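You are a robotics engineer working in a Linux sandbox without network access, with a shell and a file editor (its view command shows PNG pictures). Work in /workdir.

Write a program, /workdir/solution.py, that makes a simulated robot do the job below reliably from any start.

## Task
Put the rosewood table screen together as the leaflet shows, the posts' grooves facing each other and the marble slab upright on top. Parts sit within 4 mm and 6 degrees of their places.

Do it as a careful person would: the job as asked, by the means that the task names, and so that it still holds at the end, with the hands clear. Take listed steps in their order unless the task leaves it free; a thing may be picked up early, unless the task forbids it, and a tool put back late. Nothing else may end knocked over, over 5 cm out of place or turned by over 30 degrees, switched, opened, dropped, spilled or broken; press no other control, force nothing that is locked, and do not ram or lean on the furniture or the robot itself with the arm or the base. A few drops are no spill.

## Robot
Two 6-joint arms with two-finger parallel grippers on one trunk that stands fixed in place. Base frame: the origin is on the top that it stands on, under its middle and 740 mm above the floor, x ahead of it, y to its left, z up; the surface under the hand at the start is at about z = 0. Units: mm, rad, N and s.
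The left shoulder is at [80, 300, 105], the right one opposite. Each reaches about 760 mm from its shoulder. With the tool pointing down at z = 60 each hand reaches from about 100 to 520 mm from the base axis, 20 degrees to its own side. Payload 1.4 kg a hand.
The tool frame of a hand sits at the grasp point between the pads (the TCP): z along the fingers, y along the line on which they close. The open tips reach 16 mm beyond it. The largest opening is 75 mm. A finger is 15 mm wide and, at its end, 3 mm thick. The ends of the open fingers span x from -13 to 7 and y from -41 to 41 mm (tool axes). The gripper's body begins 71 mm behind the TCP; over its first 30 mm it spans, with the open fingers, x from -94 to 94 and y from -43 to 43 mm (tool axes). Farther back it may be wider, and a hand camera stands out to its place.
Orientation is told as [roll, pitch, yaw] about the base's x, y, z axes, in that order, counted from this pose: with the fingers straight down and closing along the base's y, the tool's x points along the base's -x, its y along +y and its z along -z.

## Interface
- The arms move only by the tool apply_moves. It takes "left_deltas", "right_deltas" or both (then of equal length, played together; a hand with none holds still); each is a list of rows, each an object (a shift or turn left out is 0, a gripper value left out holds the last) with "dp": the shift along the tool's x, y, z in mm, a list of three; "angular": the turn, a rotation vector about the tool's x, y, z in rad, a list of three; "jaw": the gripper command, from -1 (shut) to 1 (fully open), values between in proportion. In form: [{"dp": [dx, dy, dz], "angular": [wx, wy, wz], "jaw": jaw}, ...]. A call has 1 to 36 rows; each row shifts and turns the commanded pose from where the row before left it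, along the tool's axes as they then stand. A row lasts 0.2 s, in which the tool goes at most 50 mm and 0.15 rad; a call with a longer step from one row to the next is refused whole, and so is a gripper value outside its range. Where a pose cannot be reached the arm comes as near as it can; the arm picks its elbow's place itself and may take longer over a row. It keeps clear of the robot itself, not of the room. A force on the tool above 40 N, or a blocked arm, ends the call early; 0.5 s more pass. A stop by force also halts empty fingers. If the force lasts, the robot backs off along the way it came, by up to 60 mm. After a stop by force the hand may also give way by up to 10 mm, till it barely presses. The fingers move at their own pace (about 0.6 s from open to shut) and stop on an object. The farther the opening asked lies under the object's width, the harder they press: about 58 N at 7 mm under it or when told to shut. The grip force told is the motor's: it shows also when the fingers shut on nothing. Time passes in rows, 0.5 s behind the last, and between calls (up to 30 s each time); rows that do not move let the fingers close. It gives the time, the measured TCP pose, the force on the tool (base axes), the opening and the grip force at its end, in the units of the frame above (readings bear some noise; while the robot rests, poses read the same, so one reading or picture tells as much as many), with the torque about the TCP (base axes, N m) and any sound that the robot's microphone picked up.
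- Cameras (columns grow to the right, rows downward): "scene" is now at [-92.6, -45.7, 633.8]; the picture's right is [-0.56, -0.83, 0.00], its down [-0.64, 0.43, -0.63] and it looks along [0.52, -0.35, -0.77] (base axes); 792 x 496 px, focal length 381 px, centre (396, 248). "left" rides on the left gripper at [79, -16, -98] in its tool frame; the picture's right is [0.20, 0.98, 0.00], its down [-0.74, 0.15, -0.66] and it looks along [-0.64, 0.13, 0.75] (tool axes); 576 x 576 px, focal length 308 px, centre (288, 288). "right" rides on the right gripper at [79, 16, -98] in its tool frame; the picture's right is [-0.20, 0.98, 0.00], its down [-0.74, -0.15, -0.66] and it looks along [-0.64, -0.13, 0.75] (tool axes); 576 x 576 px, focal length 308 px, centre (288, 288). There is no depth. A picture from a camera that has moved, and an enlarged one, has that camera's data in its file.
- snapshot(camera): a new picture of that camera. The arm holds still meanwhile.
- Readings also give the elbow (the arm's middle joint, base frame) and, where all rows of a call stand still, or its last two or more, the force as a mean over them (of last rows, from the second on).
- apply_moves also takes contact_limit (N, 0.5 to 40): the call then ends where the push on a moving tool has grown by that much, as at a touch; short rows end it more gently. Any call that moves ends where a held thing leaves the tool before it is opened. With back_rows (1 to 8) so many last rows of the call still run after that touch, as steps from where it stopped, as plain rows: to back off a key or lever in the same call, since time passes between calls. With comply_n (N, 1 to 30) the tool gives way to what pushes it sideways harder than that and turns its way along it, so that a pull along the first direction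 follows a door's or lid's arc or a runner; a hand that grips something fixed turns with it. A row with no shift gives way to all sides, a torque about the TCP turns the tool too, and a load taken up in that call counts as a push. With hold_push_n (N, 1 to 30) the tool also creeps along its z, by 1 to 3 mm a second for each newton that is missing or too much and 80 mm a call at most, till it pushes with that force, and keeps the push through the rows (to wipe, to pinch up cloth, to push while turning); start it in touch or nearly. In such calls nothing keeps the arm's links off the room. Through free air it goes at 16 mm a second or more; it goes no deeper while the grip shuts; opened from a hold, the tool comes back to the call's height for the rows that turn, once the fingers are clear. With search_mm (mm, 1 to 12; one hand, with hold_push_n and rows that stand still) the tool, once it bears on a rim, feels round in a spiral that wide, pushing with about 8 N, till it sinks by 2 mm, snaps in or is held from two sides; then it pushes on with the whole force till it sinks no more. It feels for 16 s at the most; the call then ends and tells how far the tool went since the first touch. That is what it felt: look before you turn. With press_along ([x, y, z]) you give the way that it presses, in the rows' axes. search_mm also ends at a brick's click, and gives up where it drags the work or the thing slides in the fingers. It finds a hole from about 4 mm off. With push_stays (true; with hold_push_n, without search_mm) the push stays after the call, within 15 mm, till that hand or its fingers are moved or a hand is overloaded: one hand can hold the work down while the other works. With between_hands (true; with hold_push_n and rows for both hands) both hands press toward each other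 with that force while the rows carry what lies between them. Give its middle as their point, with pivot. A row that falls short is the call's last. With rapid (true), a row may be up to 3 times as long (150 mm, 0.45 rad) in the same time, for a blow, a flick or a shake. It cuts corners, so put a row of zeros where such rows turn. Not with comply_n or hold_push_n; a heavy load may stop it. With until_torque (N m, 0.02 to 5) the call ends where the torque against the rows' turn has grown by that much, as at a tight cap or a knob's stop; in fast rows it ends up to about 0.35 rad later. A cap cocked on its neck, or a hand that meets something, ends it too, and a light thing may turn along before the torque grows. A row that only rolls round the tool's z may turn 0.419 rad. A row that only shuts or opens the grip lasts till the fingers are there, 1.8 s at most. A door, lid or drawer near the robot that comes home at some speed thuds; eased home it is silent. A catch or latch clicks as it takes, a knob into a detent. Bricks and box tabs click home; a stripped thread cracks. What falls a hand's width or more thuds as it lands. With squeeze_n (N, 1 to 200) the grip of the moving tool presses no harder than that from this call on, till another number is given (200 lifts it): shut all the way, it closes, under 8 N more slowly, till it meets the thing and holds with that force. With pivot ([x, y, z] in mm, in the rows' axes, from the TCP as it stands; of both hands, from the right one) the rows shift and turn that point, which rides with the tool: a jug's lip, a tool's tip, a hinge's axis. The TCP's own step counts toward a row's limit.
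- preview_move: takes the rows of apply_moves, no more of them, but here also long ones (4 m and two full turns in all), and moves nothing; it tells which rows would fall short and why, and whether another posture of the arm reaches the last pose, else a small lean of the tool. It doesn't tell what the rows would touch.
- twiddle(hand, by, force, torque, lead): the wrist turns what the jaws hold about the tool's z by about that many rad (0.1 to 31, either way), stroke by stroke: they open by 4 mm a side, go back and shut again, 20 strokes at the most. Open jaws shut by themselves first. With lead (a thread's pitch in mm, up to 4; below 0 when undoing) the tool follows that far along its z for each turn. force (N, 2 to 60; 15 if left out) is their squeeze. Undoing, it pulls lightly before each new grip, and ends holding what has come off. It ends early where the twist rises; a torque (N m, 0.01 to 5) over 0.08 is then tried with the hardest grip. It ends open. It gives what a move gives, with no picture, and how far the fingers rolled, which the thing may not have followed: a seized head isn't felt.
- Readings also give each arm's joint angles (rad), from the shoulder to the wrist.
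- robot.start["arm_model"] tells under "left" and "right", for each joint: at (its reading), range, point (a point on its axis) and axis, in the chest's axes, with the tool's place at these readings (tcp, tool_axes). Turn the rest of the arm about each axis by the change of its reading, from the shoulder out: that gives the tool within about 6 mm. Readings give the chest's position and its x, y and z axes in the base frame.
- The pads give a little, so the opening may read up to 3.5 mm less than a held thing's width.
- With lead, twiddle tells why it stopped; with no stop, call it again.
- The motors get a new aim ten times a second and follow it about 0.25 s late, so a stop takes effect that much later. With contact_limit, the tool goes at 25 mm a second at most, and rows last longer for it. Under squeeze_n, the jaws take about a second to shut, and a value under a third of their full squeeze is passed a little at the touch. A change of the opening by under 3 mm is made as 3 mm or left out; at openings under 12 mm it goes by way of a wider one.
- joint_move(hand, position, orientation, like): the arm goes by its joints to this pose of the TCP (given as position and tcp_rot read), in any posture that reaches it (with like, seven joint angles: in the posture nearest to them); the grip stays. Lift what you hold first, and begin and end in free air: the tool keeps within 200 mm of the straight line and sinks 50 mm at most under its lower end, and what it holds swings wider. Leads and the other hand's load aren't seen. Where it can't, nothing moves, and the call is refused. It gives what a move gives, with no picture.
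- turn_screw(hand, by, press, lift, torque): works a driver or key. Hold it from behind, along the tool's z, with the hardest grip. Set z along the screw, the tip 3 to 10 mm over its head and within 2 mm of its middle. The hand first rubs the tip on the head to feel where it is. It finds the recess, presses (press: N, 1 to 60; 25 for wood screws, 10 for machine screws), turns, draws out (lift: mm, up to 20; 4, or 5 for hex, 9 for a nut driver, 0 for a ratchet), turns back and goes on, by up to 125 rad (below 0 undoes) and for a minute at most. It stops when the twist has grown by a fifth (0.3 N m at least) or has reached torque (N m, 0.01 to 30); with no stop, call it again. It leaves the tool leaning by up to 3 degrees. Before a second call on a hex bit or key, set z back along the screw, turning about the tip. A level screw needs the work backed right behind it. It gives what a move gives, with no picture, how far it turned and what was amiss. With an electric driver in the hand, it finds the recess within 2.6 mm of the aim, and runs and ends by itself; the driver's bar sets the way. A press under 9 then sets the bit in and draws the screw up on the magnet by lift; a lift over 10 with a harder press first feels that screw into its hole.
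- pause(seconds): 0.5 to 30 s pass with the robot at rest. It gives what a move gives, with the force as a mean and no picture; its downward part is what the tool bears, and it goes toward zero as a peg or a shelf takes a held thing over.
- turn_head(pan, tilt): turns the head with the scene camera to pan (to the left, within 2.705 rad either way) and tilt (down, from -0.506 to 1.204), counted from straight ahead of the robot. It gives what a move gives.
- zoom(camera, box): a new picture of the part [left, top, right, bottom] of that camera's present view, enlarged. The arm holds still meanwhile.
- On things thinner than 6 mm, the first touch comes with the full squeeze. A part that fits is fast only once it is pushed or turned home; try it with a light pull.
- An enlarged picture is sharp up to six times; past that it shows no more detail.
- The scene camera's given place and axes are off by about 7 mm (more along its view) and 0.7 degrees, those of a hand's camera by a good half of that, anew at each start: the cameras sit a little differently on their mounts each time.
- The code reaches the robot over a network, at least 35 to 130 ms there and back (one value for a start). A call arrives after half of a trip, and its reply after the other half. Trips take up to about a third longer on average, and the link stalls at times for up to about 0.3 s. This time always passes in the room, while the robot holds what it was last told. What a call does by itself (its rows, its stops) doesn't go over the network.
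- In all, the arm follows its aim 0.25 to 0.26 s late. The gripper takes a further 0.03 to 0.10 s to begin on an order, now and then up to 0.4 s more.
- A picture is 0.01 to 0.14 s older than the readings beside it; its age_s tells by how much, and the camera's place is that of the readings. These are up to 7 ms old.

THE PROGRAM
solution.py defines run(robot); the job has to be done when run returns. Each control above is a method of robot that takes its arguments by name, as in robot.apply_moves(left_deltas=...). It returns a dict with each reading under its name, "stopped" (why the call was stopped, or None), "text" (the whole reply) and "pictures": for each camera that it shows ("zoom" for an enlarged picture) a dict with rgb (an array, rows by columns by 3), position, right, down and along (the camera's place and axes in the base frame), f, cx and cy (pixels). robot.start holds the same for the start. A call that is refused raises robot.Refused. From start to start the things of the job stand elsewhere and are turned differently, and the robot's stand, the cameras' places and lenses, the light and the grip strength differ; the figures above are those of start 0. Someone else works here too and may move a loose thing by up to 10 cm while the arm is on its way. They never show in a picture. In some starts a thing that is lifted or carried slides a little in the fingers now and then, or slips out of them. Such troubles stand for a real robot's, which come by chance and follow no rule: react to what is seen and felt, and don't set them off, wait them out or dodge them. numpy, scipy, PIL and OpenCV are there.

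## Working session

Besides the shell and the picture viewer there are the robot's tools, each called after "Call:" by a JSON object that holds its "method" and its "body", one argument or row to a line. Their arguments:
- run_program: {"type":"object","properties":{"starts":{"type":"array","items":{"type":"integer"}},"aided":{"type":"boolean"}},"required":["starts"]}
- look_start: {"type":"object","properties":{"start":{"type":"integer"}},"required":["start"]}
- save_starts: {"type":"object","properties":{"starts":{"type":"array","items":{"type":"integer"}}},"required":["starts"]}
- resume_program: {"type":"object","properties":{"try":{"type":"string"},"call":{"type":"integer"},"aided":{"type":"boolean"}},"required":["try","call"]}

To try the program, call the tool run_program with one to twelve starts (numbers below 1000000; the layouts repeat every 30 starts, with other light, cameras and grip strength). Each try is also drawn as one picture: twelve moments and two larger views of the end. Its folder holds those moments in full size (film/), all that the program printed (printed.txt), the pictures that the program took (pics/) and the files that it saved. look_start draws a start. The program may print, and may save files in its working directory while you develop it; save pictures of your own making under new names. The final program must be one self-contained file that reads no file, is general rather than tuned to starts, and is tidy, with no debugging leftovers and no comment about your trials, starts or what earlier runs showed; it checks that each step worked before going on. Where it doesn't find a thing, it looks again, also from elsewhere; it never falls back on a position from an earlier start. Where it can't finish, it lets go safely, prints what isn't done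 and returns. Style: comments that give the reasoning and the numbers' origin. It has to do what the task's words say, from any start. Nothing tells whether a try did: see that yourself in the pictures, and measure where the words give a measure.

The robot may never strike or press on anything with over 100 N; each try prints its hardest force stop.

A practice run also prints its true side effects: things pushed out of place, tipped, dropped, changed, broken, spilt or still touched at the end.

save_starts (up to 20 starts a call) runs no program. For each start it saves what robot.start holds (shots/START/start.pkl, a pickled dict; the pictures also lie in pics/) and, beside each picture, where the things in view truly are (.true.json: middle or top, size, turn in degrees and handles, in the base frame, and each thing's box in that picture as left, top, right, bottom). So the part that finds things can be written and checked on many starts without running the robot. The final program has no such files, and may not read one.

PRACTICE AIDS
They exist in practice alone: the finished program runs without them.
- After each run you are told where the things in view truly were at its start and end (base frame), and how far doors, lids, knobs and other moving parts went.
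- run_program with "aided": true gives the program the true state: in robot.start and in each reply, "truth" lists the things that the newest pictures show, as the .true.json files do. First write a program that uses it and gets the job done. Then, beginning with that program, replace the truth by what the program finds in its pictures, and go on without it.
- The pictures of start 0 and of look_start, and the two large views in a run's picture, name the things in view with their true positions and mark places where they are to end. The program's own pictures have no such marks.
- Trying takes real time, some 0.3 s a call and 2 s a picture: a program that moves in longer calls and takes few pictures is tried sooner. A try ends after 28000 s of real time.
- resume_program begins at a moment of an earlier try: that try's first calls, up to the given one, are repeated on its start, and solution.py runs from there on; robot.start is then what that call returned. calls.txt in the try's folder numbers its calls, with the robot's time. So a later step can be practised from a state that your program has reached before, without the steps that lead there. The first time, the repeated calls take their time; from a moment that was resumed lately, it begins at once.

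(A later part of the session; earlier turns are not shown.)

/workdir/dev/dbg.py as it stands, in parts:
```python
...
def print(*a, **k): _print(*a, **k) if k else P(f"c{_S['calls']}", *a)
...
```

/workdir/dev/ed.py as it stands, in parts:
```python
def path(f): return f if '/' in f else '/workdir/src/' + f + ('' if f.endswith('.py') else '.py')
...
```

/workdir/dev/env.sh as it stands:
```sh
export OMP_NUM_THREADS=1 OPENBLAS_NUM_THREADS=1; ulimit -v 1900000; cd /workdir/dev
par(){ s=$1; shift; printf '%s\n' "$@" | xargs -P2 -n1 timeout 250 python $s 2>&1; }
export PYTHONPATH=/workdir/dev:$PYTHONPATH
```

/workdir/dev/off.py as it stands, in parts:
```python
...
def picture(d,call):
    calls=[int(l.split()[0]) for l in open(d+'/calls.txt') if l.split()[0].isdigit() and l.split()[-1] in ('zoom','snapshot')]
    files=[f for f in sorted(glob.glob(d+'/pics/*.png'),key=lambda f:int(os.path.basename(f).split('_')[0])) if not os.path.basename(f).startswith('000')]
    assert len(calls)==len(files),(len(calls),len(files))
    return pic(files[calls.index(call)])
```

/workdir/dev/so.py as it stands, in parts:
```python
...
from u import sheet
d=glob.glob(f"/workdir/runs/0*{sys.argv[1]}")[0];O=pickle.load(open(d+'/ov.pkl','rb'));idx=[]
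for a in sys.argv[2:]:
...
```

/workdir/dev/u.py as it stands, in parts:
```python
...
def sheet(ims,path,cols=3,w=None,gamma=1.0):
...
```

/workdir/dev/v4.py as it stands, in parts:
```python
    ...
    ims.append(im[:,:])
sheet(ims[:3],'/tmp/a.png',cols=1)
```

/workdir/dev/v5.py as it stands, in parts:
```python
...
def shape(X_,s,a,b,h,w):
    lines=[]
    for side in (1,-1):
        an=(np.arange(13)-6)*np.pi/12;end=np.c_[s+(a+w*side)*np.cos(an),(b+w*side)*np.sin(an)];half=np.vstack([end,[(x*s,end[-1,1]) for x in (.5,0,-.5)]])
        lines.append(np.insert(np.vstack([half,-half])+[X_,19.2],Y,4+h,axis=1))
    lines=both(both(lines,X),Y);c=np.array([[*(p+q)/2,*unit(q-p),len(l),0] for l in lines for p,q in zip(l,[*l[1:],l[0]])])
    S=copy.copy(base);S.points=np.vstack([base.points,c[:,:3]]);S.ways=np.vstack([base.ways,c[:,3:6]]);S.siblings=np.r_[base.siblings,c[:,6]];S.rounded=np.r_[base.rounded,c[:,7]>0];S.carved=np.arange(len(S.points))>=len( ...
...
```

Call:
{"method": "run_program", "body": {
  "starts": [183,181,182]
}}

```text
start 183: the program ran to its end; ended at 1024 s after 608 calls; force stops 0; side effects: none; picture: runs/063_start183/film.png
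truly, at the start (base frame, mm): screen stand middle [277.0, 34.0, 14.0], turned -122.0 degrees; grooved post middle [159.0, -185.0, 9.0], turned 122.0 degrees; grooved post middle [256.0, -196.0, 9.0], turned 91.0 degrees; carved bracket middle [266.0, 318.0, 46.0], turned -171.0 degrees; carved bracket middle [272.0, 278.0, 46.0], turned -171.0 degrees; carved bracket middle [279.0, 239.0, 46.0], turned -171.0 degrees; carved bracket middle [285.0, 200.0, 46.0], turned -171.0 degrees; carved panel middle [323.0, 266.0, 25.0], turned -81.0 degrees; cross rail middle [348.0, -186.0, 8.0], turned 62.0 degrees; marble slab middle [368.0, 274.0, 89.0], turned -81.0 degrees; slotted holder middle [319.0, 266.0, 11.0], turned -81.0 degrees; small block middle [338.0, 460.0, 11.0], turned -76.0 degrees; small block middle [188.0, 489.0, 11.0], turned -102.0 degrees; leaflet middle [545.0, 31.0, 133.0], turned -82.0 degrees; small block middle [256.0, 557.0, 11.0], turned -87.0 degrees; small block middle [188.0, 557.0, 11.0], turned 5.0 degrees
truly, at the end (base frame, mm): screen stand middle [337.0, 1.0, 14.0], turned 180.0 degrees; grooved post middle [257.0, 2.0, 82.0], turned 0.0 degrees; grooved post middle [415.0, 0.0, 82.0], turned 179.0 degrees; carved bracket middle [415.0, -29.0, 53.0], turned -92.0 degrees; carved bracket middle [259.0, -27.0, 53.0], turned -91.0 degrees; carved bracket middle [415.0, 29.0, 53.0], turned 90.0 degrees; carved bracket middle [259.0, 30.0, 53.0], turned 89.0 degrees; carved panel middle [337.0, 1.0, 47.0], turned 0.0 degrees; cross rail middle [337.0, 1.0, 74.0], turned 0.0 degrees; marble slab middle [335.0, 1.0, 164.0], turned 180.0 degrees; small block middle [256.0, 489.0, 11.0], turned -99.0 degrees; small block middle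 [338.0, 460.0, 11.0], turned -76.0 degrees; small block middle [256.0, 557.0, 11.0], turned -87.0 degrees; small block middle [328.0, 525.0, 11.0], turned 10.0 degrees; slotted holder middle [320.0, 266.0, 11.0], turned -81.0 degrees; large cap block middle [363.0, 610.0, 18.0], turned -82.0 degrees
c608 The screen is put together.
sdr> sdr> p2r p1r** p1r b1l b1l* b2l* b3l> b3r b4l> b4r pll rlr sbr sbr
end calls 608 pics 164 real 1208s sim 1024s

start 181: the program ran to its end; ended at 1053 s after 635 calls; force stops 0; side effects: none; picture: runs/063_start181/film.png
truly, at the start (base frame, mm): screen stand middle [229.0, -199.0, 14.0], turned -82.0 degrees; grooved post middle [340.0, -385.0, 9.0], turned 86.0 degrees; grooved post middle [280.0, -416.0, 9.0], turned 79.0 degrees; carved bracket middle [145.0, 70.0, 46.0], turned -146.0 degrees; carved bracket middle [167.0, 37.0, 46.0], turned -146.0 degrees; carved bracket middle [190.0, 4.0, 46.0], turned -146.0 degrees; carved bracket middle [212.0, -29.0, 46.0], turned -146.0 degrees; carved panel middle [218.0, 48.0, 25.0], turned -56.0 degrees; cross rail middle [120.0, -441.0, 8.0], turned 80.0 degrees; marble slab middle [256.0, 74.0, 89.0], turned -56.0 degrees; small block middle [378.0, 275.0, 11.0], turned 10.0 degrees; large cap block middle [413.0, 360.0, 18.0], turned -82.0 degrees; small block middle [388.0, 210.0, 11.0], turned -76.0 degrees; small block middle [306.0, 307.0, 11.0], turned -87.0 degrees; leaflet middle [548.0, -311.0, 133.0], turned -109.0 degrees; small block middle [306.0, 239.0, 11.0], turned -99.0 degrees
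truly, at the end (base frame, mm): screen stand middle [315.0, -138.0, 14.0], turned 178.0 degrees; grooved post middle [237.0, -135.0, 82.0], turned -2.0 degrees; grooved post middle [393.0, -141.0, 82.0], turned 178.0 degrees; carved bracket middle [394.0, -111.0, 53.0], turned 89.0 degrees; carved bracket middle [238.0, -107.0, 53.0], turned 88.0 degrees; carved bracket middle [236.0, -164.0, 53.0], turned -92.0 degrees; carved bracket middle [392.0, -170.0, 53.0], turned -92.0 degrees; carved panel middle [315.0, -138.0, 47.0], turned 178.0 degrees; cross rail middle [120.0, -441.0, 8.0], turned 80.0 degrees; marble slab middle [256.0, 74.0, 89.0], turned -56.0 degrees; small block middle [306.0, 375.0, 11.0], turned -6.0 degrees; small block middle [238.0, 375.0, 11.0], turned -83.0 degrees; small block middle [306.0, 307.0, 11.0], turned -87.0 degrees; small block middle [238.0, 307.0, 11.0], turned 5.0 degrees; column plinth middle [328.0, 500.0, 69.0], turned -90.0 degrees; large cap block middle [413.0, 360.0, 18.0], turned -82.0 degrees
c82 Trouble: not found: rail.
c451 The bracket4 does not go home.
c464 The bracket4 does not go home.
c499 Trouble: the bracket4 had to be put back.
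SHORT 631 ["right hand out of reach, approached as far as the arm can: row 4 (row 4: the arm would meet the robot's body; short by 3.0 mm and 0.0 rad)"]
SHORT 632 ["right hand out of reach, approached as far as the arm can: row 1 (row 1: the arm would meet the robot's body; short by 10.0 mm and 0.017 rad)"]
c632 Trouble: the hand does not get to the rail.
EXC SystemError('max troubles')
sdr> sdr> p2r p1r p1r* b1r b2r* b3r> b3r b4l> b4l>********* b4r> b4l* plr rlr
end calls 635 pics 198 real 1160s sim 1053s

start 182: the program ran to its end; ended at 1155 s after 707 calls; force stops 0; side effects: none; picture: runs/063_start182/film.png
truly, at the start (base frame, mm): screen stand middle [247.0, -188.0, 14.0], turned -143.0 degrees; grooved post middle [194.0, -400.0, 9.0], turned 89.0 degrees; grooved post middle [252.0, -411.0, 9.0], turned 99.0 degrees; carved bracket middle [140.0, 107.0, 46.0], turned 174.0 degrees; carved bracket middle [136.0, 67.0, 46.0], turned 174.0 degrees; carved bracket middle [132.0, 28.0, 46.0], turned 174.0 degrees; carved bracket middle [128.0, -12.0, 46.0], turned 174.0 degrees; carved panel middle [182.0, 43.0, 25.0], turned -96.0 degrees; cross rail middle [347.0, -389.0, 8.0], turned -125.0 degrees; marble slab middle [228.0, 38.0, 89.0], turned -96.0 degrees; large cap block middle [363.0, 360.0, 18.0], turned -82.0 degrees; small block middle [328.0, 275.0, 11.0], turned 10.0 degrees; small block middle [338.0, 210.0, 11.0], turned -76.0 degrees; leaflet middle [511.0, -197.0, 133.0], turned -89.0 degrees; small block middle [256.0, 307.0, 11.0], turned -87.0 degrees; small block middle [256.0, 239.0, 11.0], turned -99.0 degrees
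truly, at the end (base frame, mm): screen stand middle [299.0, -164.0, 14.0], turned 179.0 degrees; grooved post middle [221.0, -163.0, 82.0], turned -1.0 degrees; grooved post middle [377.0, -165.0, 82.0], turned 179.0 degrees; carved bracket middle [377.0, -136.0, 53.0], turned 89.0 degrees; carved bracket middle [221.0, -192.0, 53.0], turned -91.0 degrees; carved bracket middle [222.0, -133.0, 53.0], turned 90.0 degrees; carved panel middle [299.0, -164.0, 47.0], turned 179.0 degrees; cross rail middle [298.0, -164.0, 74.0], turned 179.0 degrees; marble slab middle [298.0, -164.0, 164.0], turned 179.0 degrees; small block middle [256.0, 375.0, 11.0], turned -6.0 degrees; large cap block middle [363.0, 360.0, 18.0], turned -82.0 degrees; column plinth middle [278.0, 500.0, 69.0], turned -90.0 degrees; small block middle [256.0, 307.0, 11.0], turned -87.0 degrees; small block middle [188.0, 375.0, 11.0], turned -83.0 degrees; small block middle [328.0, 275.0, 11.0], turned 10.0 degrees; small block middle [188.0, 307.0, 11.0], turned 5.0 degrees
c353 Trouble: the right arm finds no free way.
c707 The screen is put together.
sdr> sdr> p1r> p1r p2r> p2r p2r b1l> b4r b1r> b1r b2r> b2r> b2r b3l> b3r plr rlr** sbr sbr
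end calls 707 pics 198 real 1256s sim 1154s
```

```bash
cd /workdir/runs/062_start183; awk 'NR>=515 && NR<=562' calls.txt | tr '\n' ';'; echo; ls pics | sed -n 250,345p | tr '\n' ' '; cat /workdir/dev/u.py | head -40
```

```text
515 829.7 s apply_moves;516 831.3 s apply_moves;517 832.9 s apply_moves;518 834.5 s apply_moves;519 836.0 s apply_moves;520 836.8 s apply_moves;521 837.8 s apply_moves;522 839.7 s apply_moves;523 841.1 s apply_moves;524 841.2 s zoom;525 845.8 s apply_moves;526 846.6 s joint_move;527 848.5 s turn_head;528 848.5 s snapshot;529 848.6 s zoom;530 849.2 s zoom;531 854.8 s apply_moves;532 855.6 s joint_move;533 855.6 s snapshot;534 856.3 s zoom;535 861.4 s apply_moves;536 862.1 s joint_move;537 862.2 s zoom;538 865.0 s apply_moves;539 871.4 s apply_moves;540 872.1 s joint_move;541 872.2 s snapshot;542 873.8 s apply_moves;543 873.9 s snapshot;544 875.9 s apply_moves;545 877.3 s apply_moves;546 878.3 s apply_moves;547 881.1 s apply_moves;548 882.2 s apply_moves;549 882.3 s zoom;550 882.6 s zoom;551 887.8 s apply_moves;552 888.9 s apply_moves;553 889.7 s joint_move;554 889.8 s zoom;555 890.1 s zoom;556 891.6 s apply_moves;557 891.6 s zoom;558 892.0 s zoom;559 894.8 s apply_moves;560 896.9 s apply_moves;561 899.2 s apply_moves;562 901.4 s apply_moves;
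1177_left.png 1178_zoom.json 1178_zoom.png 1179_zoom.json 1179_zoom.png 1184_right.json 1184_right.png 1185_zoom.json 1185_zoom.png 1186_zoom.json 1186_zoom.png 1189_right.json 1189_right.png 1190_zoom.json 1190_zoom.png 1191_zoom.json 1191_zoom.png 1197_left.json 1197_left.png 1198_zoom.json 1198_zoom.png 1199_zoom.json 1199_zoom.png 124_right.json 124_right.png 129_zoom.json 129_zoom.png 131_zoom.json 131_zoom.png 139_zoom.json 139_zoom.png 144_zoom.json 144_zoom.png 146_zoom.json 146_zoom.png 149_zoom.json 149_zoom.png 150_zoom.json 150_zoom.png 160_zoom.json 160_zoom.png 167_zoom.json 167_zoom.png 169_zoom.json 169_zoom.png 174_right.json 174_right.png 175_zoom.json 175_zoom.png 177_zoom.json 177_zoom.png 182_zoom.json 182_zoom.png 184_zoom.json 184_zoom.png 189_zoom.json 189_zoom.png 190_zoom.json 190_zoom.png 201_zoom.json 201_zoom.png 207_left.json 207_left.png 210_left.json 210_left.png 213_left.json 213_left.png 217_left.json 217_left.png 220_left.json 220_left.png 223_left.json 223_left.png 227_zoom.json 227_zoom.png 230_zoom.json 230_zoom.png 237_zoom.json 237_zoom.png 241_zoom.json 241_zoom.png 243_zoom.json 243_zoom.png 247_zoom.json 247_zoom.png 248_zoom.json 248_zoom.png 257_zoom.json 257_zoom.png 263_zoom.json 263_zoom.png 265_zoom.json 265_zoom.png 271_zoom.json 271_zoom.png 277_zoom.json import cv2, numpy as np
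def sheet(ims,path,cols=3,w=None,gamma=1.0):
    ims=[np.asarray(i) for i in ims]
    if w: ims=[cv2.resize(i,(w,int(i.shape[0]*w/i.shape[1])),interpolation=cv2.INTER_AREA) for i in ims]
    H=max(i.shape[0] for i in ims);W=max(i.shape[1] for i in ims);rows=(len(ims)+cols-1)//cols
    o=np.zeros((H*rows,W*cols,3),np.uint8)
    for k,i in enumerate(ims): o[k//cols*H:k//cols*H+i.shape[0],k%cols*W:k%cols*W+i.shape[1]]=i
    if gamma!=1: o=(255*(o/255.)**gamma).astype(np.uint8)
    cv2.imwrite(path,o[...,::-1])
```

```bash
cd /workdir/dev; . ./env.sh; cat > sp.py <<'EOF'
# sp.py RUN_START FROM TO : sheet of the program's own pictures between two picture numbers
import sys,glob,cv2,os
from u import sheet
d=glob.glob(f"/workdir/runs/0*{sys.argv[1]}")[0]
fs=sorted(glob.glob(d+'/pics/*.png'),key=lambda f:int(os.path.basename(f).split('_')[0]))
a,b=int(sys.argv[2]),int(sys.argv[3]); ims=[]
for f in fs:
    n=int(os.path.basename(f).split('_')[0])
    if a<=n<=b:
        im=cv2.imread(f)[...,::-1]; s=360/max(im.shape[:2]); im=cv2.resize(im,None,fx=s,fy=s,interpolation=cv2.INTER_AREA).copy()
        cv2.putText(im,os.path.basename(f),(3,14),0,0.5,(255,255,0),1); ims.append(im)
print(len(ims)); sheet(ims,'/tmp/a.png',cols=5,gamma=0.7)
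EOF
ls /workdir/runs/062_start183/pics | grep png | sort -n | awk -F_ '$1>=535 && $1<=680' | tr '\n' ' '
```

```text
537_zoom.png 538_zoom.png 543_zoom.png 545_zoom.png 547_zoom.png 548_zoom.png 562_zoom.png 566_scene.png 567_zoom.png 568_zoom.png 571_right.png 572_zoom.png 575_zoom.png 579_right.png 581_right.png 587_zoom.png 588_zoom.png 592_zoom.png 593_zoom.png 595_zoom.png 596_zoom.png 602_zoom.png 603_zoom.png 604_zoom.png 615_zoom.png 616_zoom.png 619_zoom.png 620_zoom.png 623_zoom.png 624_zoom.png 626_zoom.png 627_zoom.png 631_zoom.png 632_right.png 633_zoom.png 648_zoom.png 649_zoom.png 651_zoom.png 655_right.png 656_zoom.png 661_zoom.png 662_zoom.png 664_scene.png 666_scene.png 668_scene.png 669_zoom.png 670_zoom.png 673_left.png 674_zoom.png 675_zoom.png 678_left.png 679_zoom.png 680_zoom.png 
```

```bash
cd /workdir/dev; . ./env.sh; python sp.py 62_start183 587 656
```

```text
25
```

View /tmp/a.png

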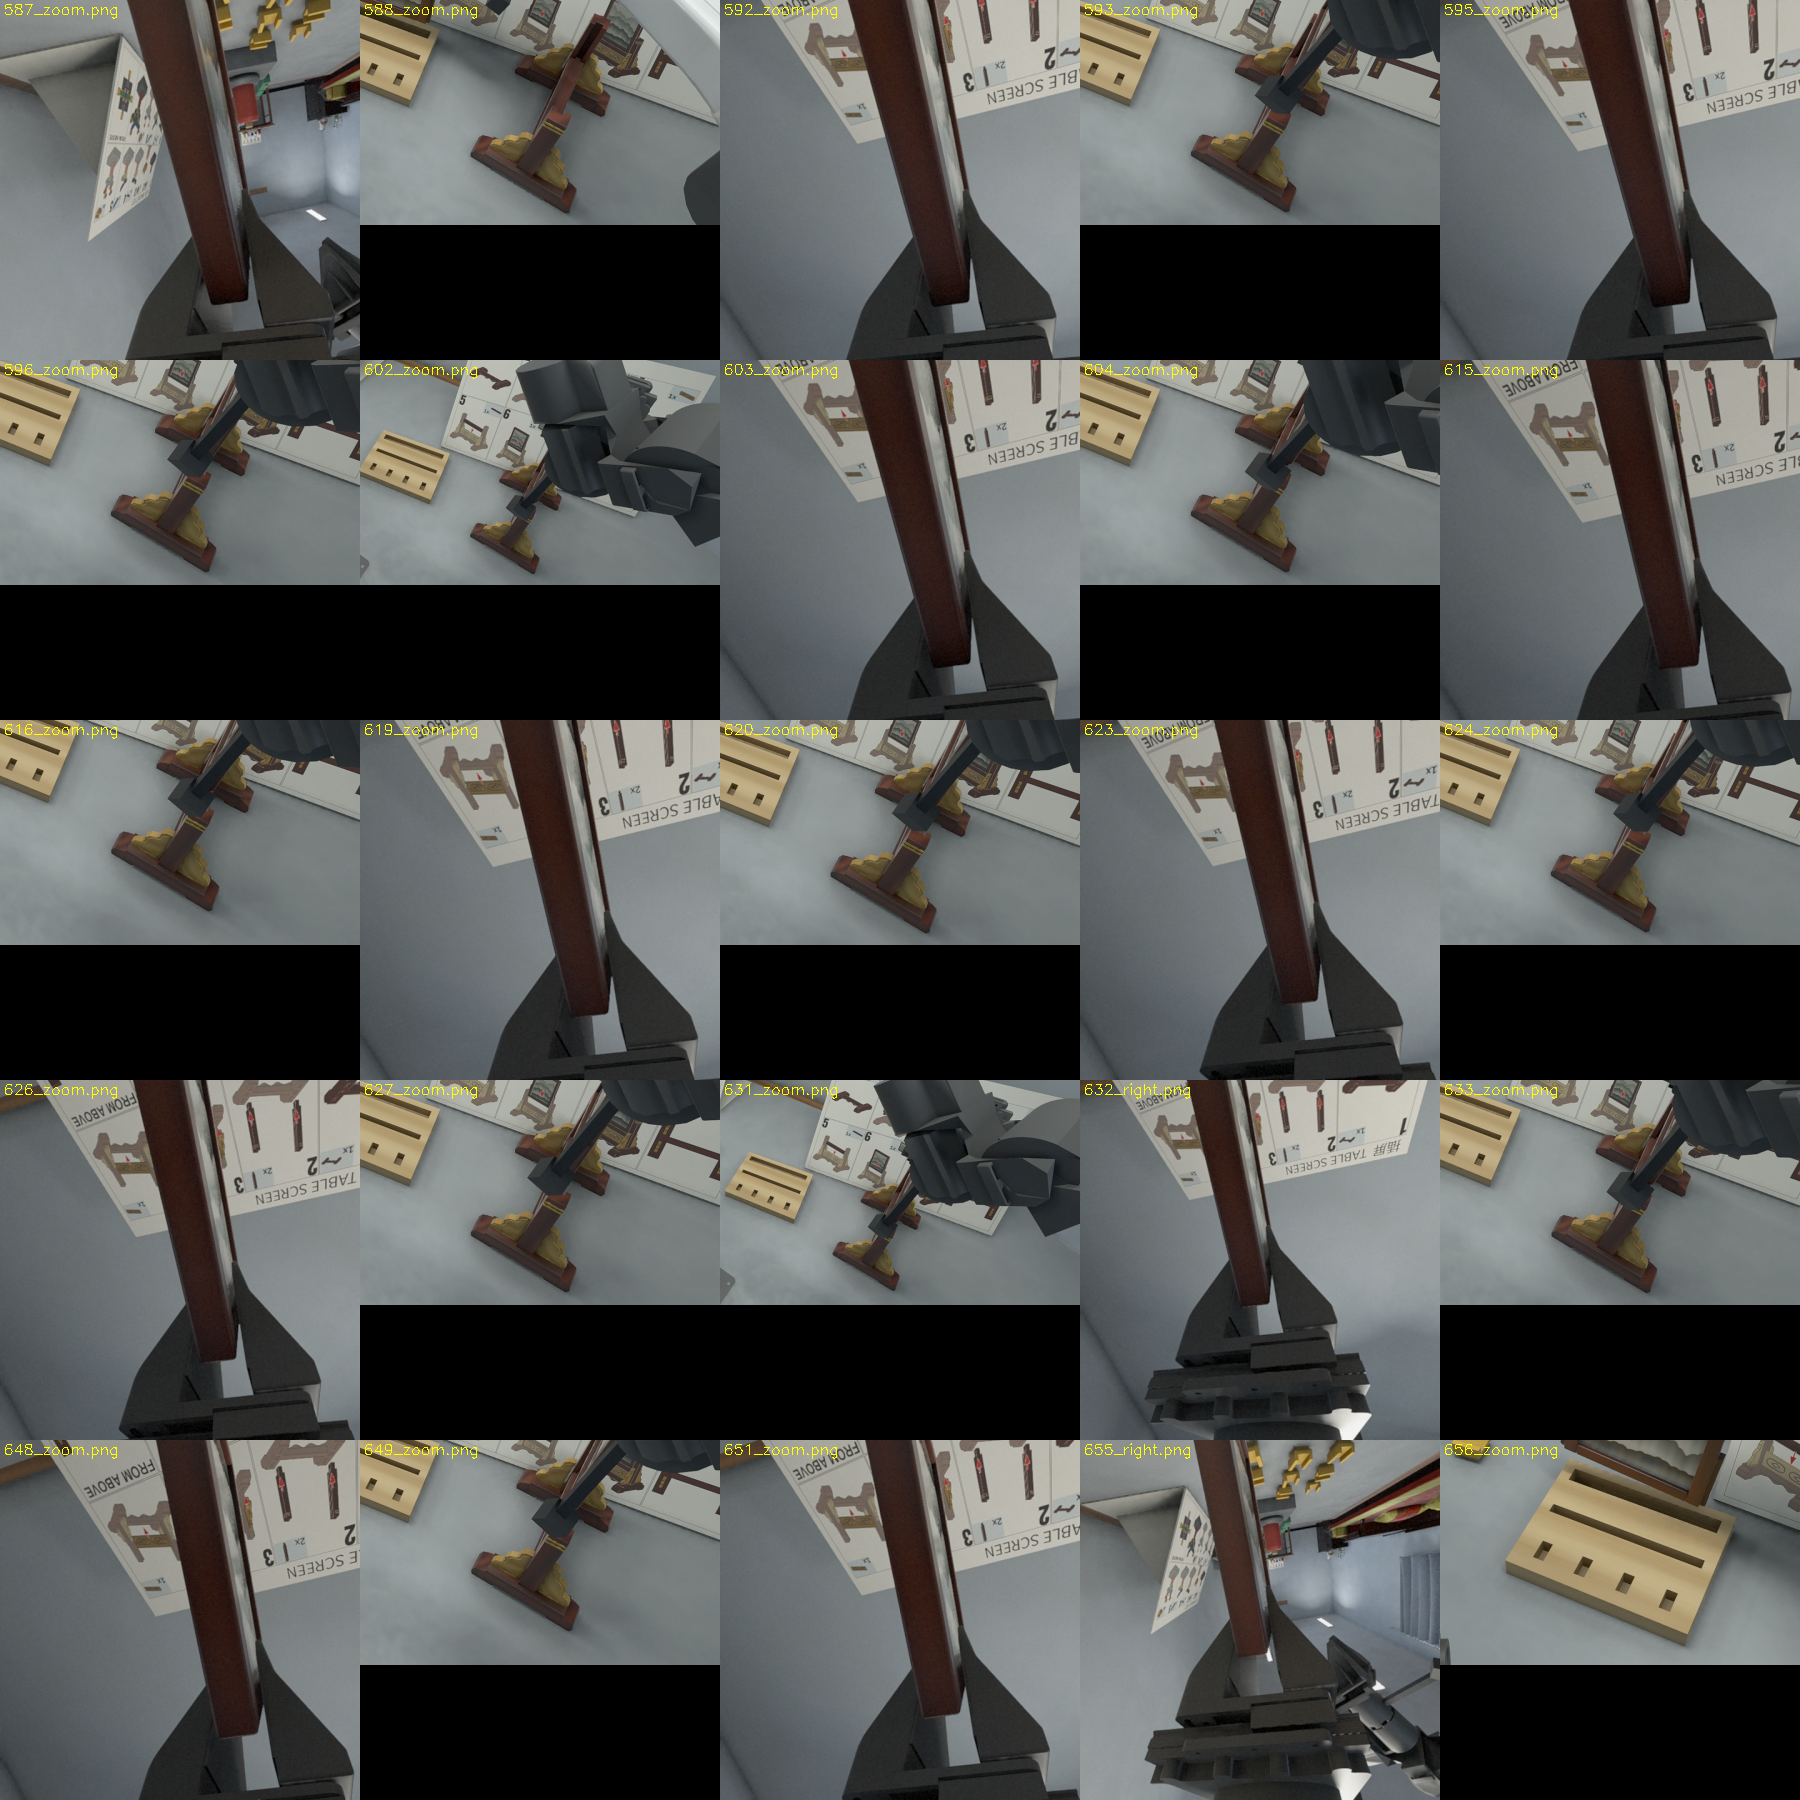

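```bash
cd /workdir/dev; grep -n "plan(.*slab\|does not go home" ../runs/061_start170/log.txt; grep -h "plan(.*slab" ../runs/0{57,61,63}_start*/log.txt | sed -E 's/.*plan\([0-9]+s\)//' | tr '\n' ';'; echo; grep -l "slab does not go home" ../runs/*/printed.txt
```

```text
963:[540] ## c540 1320s plan(0s) slab:r -> slab tilt 58 drop 0
1038:[585] ## c585 The slab does not go home.
 slab:r -> slab tilt 70 drop 0; slab:r -> slab tilt 58 drop 0; slab:r -> slab tilt 58 drop 0; slab:r -> slab tilt 58 drop 0; slab:r -> slab tilt 58 drop 0; slab:r -> slab tilt 82 drop 0; slab:l -> slab tilt 70 drop 0; slab:r -> slab tilt 58 drop 0; slab:r -> slab tilt 58 drop 0; slab:r -> slab tilt 58 drop 0; slab:r -> slab tilt 58 drop 0; slab:r -> slab tilt 58 drop 0; slab:r -> slab tilt 58 drop 0; slab:r -> slab tilt 58 drop 0; slab:r -> slab tilt 50 drop 0; slab:r -> slab tilt 58 drop 0; slab:r -> slab tilt 58 drop 0; slab:l -> slab tilt 50 drop 0; slab:l -> slab tilt 50 drop 0; slab:r -> slab tilt 58 drop 0; slab:r -> slab tilt 58 drop 0; slab:r -> slab tilt 58 drop 0; slab:r -> slab tilt 58 drop 0; slab:r -> slab tilt 70 drop 0; slab:r -> slab tilt 58 drop 0;
../runs/023_start7/printed.txt
../runs/025_start50/printed.txt
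../runs/039_start106/printed.txt
../runs/047_start124/printed.txt
../runs/047_start128/printed.txt
../runs/057_start169/printed.txt
../runs/061_start170/printed.txt
../runs/062_start181/printed.txt
../runs/062_start182/printed.txt
../runs/062_start183/printed.txt
```

```bash
cd /workdir; cat src/f_grasps.py; sed -n 1,60p src/b_parts.py
```

```text
# ---------------------------------------------------------------------------------------------
# Ways to hold each part
# ---------------------------------------------------------------------------------------------

# `pose` is the tool's in the part's frame.  A grasp that is not `square` serves only to lay a part elsewhere.
Grasp = namedtuple('Grasp', 'pose width opening cost square', defaults=[True])
TIP_HALF = 9.5         # half the width of a fingertip
TIP_CLEAR = 3.3        # left between a fingertip and what the part lies on


def grasp_at(tip, azimuth, tilt, width, cost=0.0, roll=0):
    """Grasp with the middle of the fingertips at this point of the part."""
    # The thin parts stand close together in the holder, so the fingers open less for them.
    opening = width + (12 if width < 10 else 16)
    return Grasp(shift(*tip) @ leaning(azimuth, tilt, roll) @ shift(3.5, 0, -17), width, opening, cost)


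def tip_height(floor, tilt):
    return floor + TIP_CLEAR + TIP_HALF * abs(np.sin(tilt * DEG))


def post_grasps():
    grasps = []
    for azimuth in (0, 90, 180, 270):
        half, width = (9, 20) if azimuth % 180 == 0 else (10, 18)
        # From the side: to raise a post that lies (the hand cannot be quite level over the
        # stand, hence the tilts below 90), or only to lay it down elsewhere.
        # The camera sees only up to 80 mm toward the tenon, and the mortise should be in view.
        sides = [(tilt, z, 0, max((z + 26) * np.sin(tilt * DEG) - 58, 0) / 4)
                 for tilt in (48, 55, 63, 72) for z in (34, 44, 55, 70)]
        sides += [(tilt, z, roll, 1.0 + abs(z - 55) / 25) for tilt in (70, 90, 110) for z in (15, 55, 100)
                  for roll in (0, 180) if (tilt, z, roll) != (70, 55, 0)]
        for tilt, z, roll, cost in sides:
            # Where no table is in the way, the fingers reach right past the post for a firmer hold.
            for past, extra in [(-tip_height(-half, 90 - tilt), 0.5)] + [(12, 0)] * (tilt < 70 and z < 60):
                tip = turn(Z, azimuth * DEG)[:3, :3] @ [past, 0, z]
                grasps.append(grasp_at(tip, azimuth, tilt, width, cost + extra, roll))
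        # From above: to turn a post that stands.
        for tilt in (12, 24, 36, 48):
            tip = turn(Z, azimuth * DEG)[:3, :3] @ [tilt / 5, 0, POST_LENGTH - 26]
            grasps.append(grasp_at(tip, azimuth, tilt, width, 0.5))
    return grasps


def bracket_grasps():
    """The fingers have to stay off the post, which is 1 mm from the straight edge.

    Either their sloping back edge is toward it, with the hand tilted so that this edge is
    upright, or their straight front edge is, with the camera above the post.  Where the holder
    allows neither, the bracket is stood on the table for a new grip.
    """
    table = (    # azimuth, places of the fingertips, tilts, cost
        (0, ((8, 20), (8, 30)), (0, 12, 24, 34, 42, 48, 55), 0.0),
        (0, ((3, 15),), (42, 48, 55), 1.0),
        (0, ((8, 40),), (-10, 0, 6, 12, 18, 24, 34, 42, 48, 55, 65, 75), 1.0),
        (0, ((12, 50),), (-10, 0, 8, 15, 22, 30), 1.5),
        (180, ((4.5, 20), (4.5, 30)), (-30, -20, -10, 0), 0.5),
        (180, ((6, 42),), (-50, -40, -30, -20, -10, 0, 10), 1.0),
        (180, ((8, 50),), (-15, -10, -5, 0, 5, 10), 1.5))
    return [grasp_at((x, 0, z), azimuth, tilt, 8, cost)
            for azimuth, tips, tilts, cost in table for x, z in tips for tilt in tilts]


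def toppled_bracket_grasps():
    """On its edge it is taken by the faces; flat, by the waist or the neck, where its edges are parallel.

    Tilts over 60 serve only to shift it.
    """
    places = ((6.2, 23, 23.6), (12.2, 47, 11.8))    # x and z of the fingertips, and the width there
    stances = ((51, 0), (55, 0), (59, 0), (44, 180), (48, 180), (52, 180), (68, 0), (90, 0), (90, 180), (110, 0))
    grasps = [grasp_at((x, side * -tip_height(-4, 90 - tilt), z + np.clip((tilt - 60) / 4, 0, 7)),
                       side * 90, tilt, width, 3.0, roll)
              for x, z, width in places for side in (1, -1) for tilt, roll in stances]
    grasps += [grasp_at((7, 0, 28), 0, tilt, 8, 3.0, roll) for tilt, roll in stances]
    return [grasp._replace(square=False) for grasp in grasps]


def bar_grasps(floor, width):
    """Panel and rail; held off the middle, the hand fits lower between the posts."""
    return [grasp_at((x, 0, tip_height(floor, tilt)), 0, tilt, width, abs(x) / 30)
            for tilt in (-15, 0, 8, 15, 22, 30, 40) for x in (-48, -36, -24, -12, 0)]


def toppled_panel_grasps():
    """No finger gets under it, so it is stood on end by its long edges, and from there upright by its faces."""
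    edges = [grasp_at((x, 0, tip_height(0, tilt)), 0, tilt, PANEL_HEIGHT, abs(x) / 60 + (55 - tilt) / 15, roll)
             for tilt in (0, 35, 45, 55) for x in (0, -30, -60) for roll in (0, 180)]
    faces = [grasp_at((-30, 0, tip_height(0, tilt)), 0, tilt, 8, 0.0, roll)
             for tilt in (40, 50, 60) for roll in (0, 180)]
    edges = [grasp._replace(pose=inverse(FLAT) @ grasp.pose, opening=PANEL_HEIGHT + 10) for grasp in edges]
    return [grasp._replace(square=False) for grasp in edges + faces]


def leaning_rail_grasps():
    """A hand that leans outward reaches farther; the pads then hold the rail by two of its edges."""
    upright = [grasp_at((0, 0, tip_height(0, tilt)), 0, tilt, 18).pose for tilt in (0, 20, 35)]
    return [Grasp(shift(z=12) @ turn(X, lean * DEG) @ shift(z=-8) @ pose, 20.0, 34.0, 4.0, False)
            for pose in upright for lean in (-12, 12)]


def slab_grasps():
    """Over its centre of mass, as deep as the palm allows; so high up the hand has to lean."""
    return [grasp_at((x, 0, SLAB_HEIGHT - depth), 0, tilt, 14, (12 - x) / 10) for x, depth, tilt in (
        (12, 26, 34), (12, 26, 42), (12, 25, 50), (12, 22, 58), (-6, 20, 70), (-10, 17, 82))]


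def stand_grasps():
    """By the middle of the beam, which is over its centre of mass."""
    return [grasp_at((0, 0, tip_height(5, tilt)), 0, tilt, 17.6, abs(tilt) / 30) for tilt in (-15, 0, 20, 35)]


def from_both_ends(grasps):
    return grasps + [grasp._replace(pose=HALF_TURN @ grasp.pose) for grasp in grasps]


GRASPS = {'post': post_grasps(), 'bracket': bracket_grasps() + toppled_bracket_grasps(),
          'panel': from_both_ends(bar_grasps(HOLDER_TOP - SLOTS['panel'][2, 3], 8)) + toppled_panel_grasps(),
          'rail': from_both_ends(bar_grasps(0, 18) + leaning_rail_grasps()),
          'slab': from_both_ends(slab_grasps()),
          'stand': from_both_ends(stand_grasps())}
# With a post in it the stand is dragged by the end of a foot, or by the beam while there is room.
DRAG_GRASPS = GRASPS['stand'] + from_both_ends([grasp_at((x, -42, tip_height(1, tilt)), 90, tilt, 28, 2.0)
                                                for x in (-POST_X, POST_X) for tilt in (44, 52)])


# ---------------------------------------------------------------------------------------------
# The kit.  All sizes were measured in enlarged pictures of the parts, to about 0.2 mm.
# ---------------------------------------------------------------------------------------------

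FOOT_TOP = 27.6        # height of the stand's feet and beam
POST_X = 78.0          # centre mortises, from the middle of the stand
BRACKET_Y = 29.0       # outer mortises, from the middle of a foot
POST_LENGTH = 125.0    # above the shoulder
TENON_X = 73.5         # ends of panel, rail and slab, from their middle
GROOVE_X = 74.0        # floors of the grooves, from the middle of the stand
PANEL_HEIGHT = 38.4
OVAL_X = 33.2          # middles of the ovals that are carved in its faces
RAIL_HEIGHT = 16.0
SLAB_HEIGHT = 165.0
HOLDER_TOP = 20.8
SLOT_DEPTH = 14.8
LEAFLET_TOP = (135.0, 265.0)    # its upper edge, behind and above the lower one


def stand_shape():
    """x along the beam, origin on the table."""
    width = (64.1, 92.0)
    end = prism([(47.8, 0), (63.3, 0), (63.3, 9), (60.9, 16.7), (47.8, 24)], X, width)
    foot = [box(width, (-47.8, 47.8), (3.9, FOOT_TOP))]
    foot += both([end, box(width, (34.5, 47.8), (0, 3.9))], Y)
    beam = box((-64.1, 64.1), (-8.8, 8.8), (14, FOOT_TOP))
    mortises = [box((-6.25, 6.25), (-6.25, 6.25), (9, FOOT_TOP)) + [POST_X, 0, 0]]
    mortises += both([box((-4.25, 4.25), (-9.25, 9.25), (13, FOOT_TOP)) + [POST_X, BRACKET_Y, 0]], Y)
    return Shape(both(foot, X) + [beam], 'rosewood', holes=both(mortises, X))


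def post_shape():
    """Upright, groove toward +x, origin at the shoulder above the square tenon."""
    length = (0, POST_LENGTH)
    return Shape([box((-9, 4), (-10, 10), length), *both([box((4, 9), (4.5, 10), length)], Y),
                  chamfered(6, 6, (-18, 0), below=(1.5, 2))], 'rosewood')


def bracket_shape():
    """Upright, straight edge toward +x, origin at the shoulder above the tenon."""
    carved = [(-16.5, 0), (-17.5, 7), (-13.5, 14.5), (-5.8, 20.5), (-5.5, 31), (-2, 40), (6, 45),
              (7, 55), (11.5, 62), (17.9, 62.7)]
    slices = [prism([low, high, (18, high[1]), (18, low[1])], Y, (-4, 4))
              for low, high in zip(carved, carved[1:])]
    return Shape(slices + [chamfered(9, 4, (-14, 0), below=(1.3, 2))], 'boxwood')


def oval(side):
    """The outer (1) or inner (-1) edge of a carved oval, from its middle."""
    angles = np.arange(-6, 7) * np.pi / 12
    end = np.c_[11.1 + (15.3 + 0.75 * side) * np.cos(angles), (10 + 0.75 * side) * np.sin(angles)]
    half = np.vstack([end, [(x, end[-1, 1]) for x in (5.5, 0, -5.5)]])
    return np.vstack([half, -half])


def panel_shape():
    """x along it, origin under its middle (as for the rail and the slab)."""
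    ovals = [np.insert(oval(side) + [OVAL_X, PANEL_HEIGHT / 2], Y, 4, axis=1) for side in (1, -1)]
    return Shape([chamfered(TENON_X, 4, (0, PANEL_HEIGHT), (1.3, 2.5), (1.3, 2.5))], 'boxwood',
                 carving=both(both(ovals, X), Y))
```

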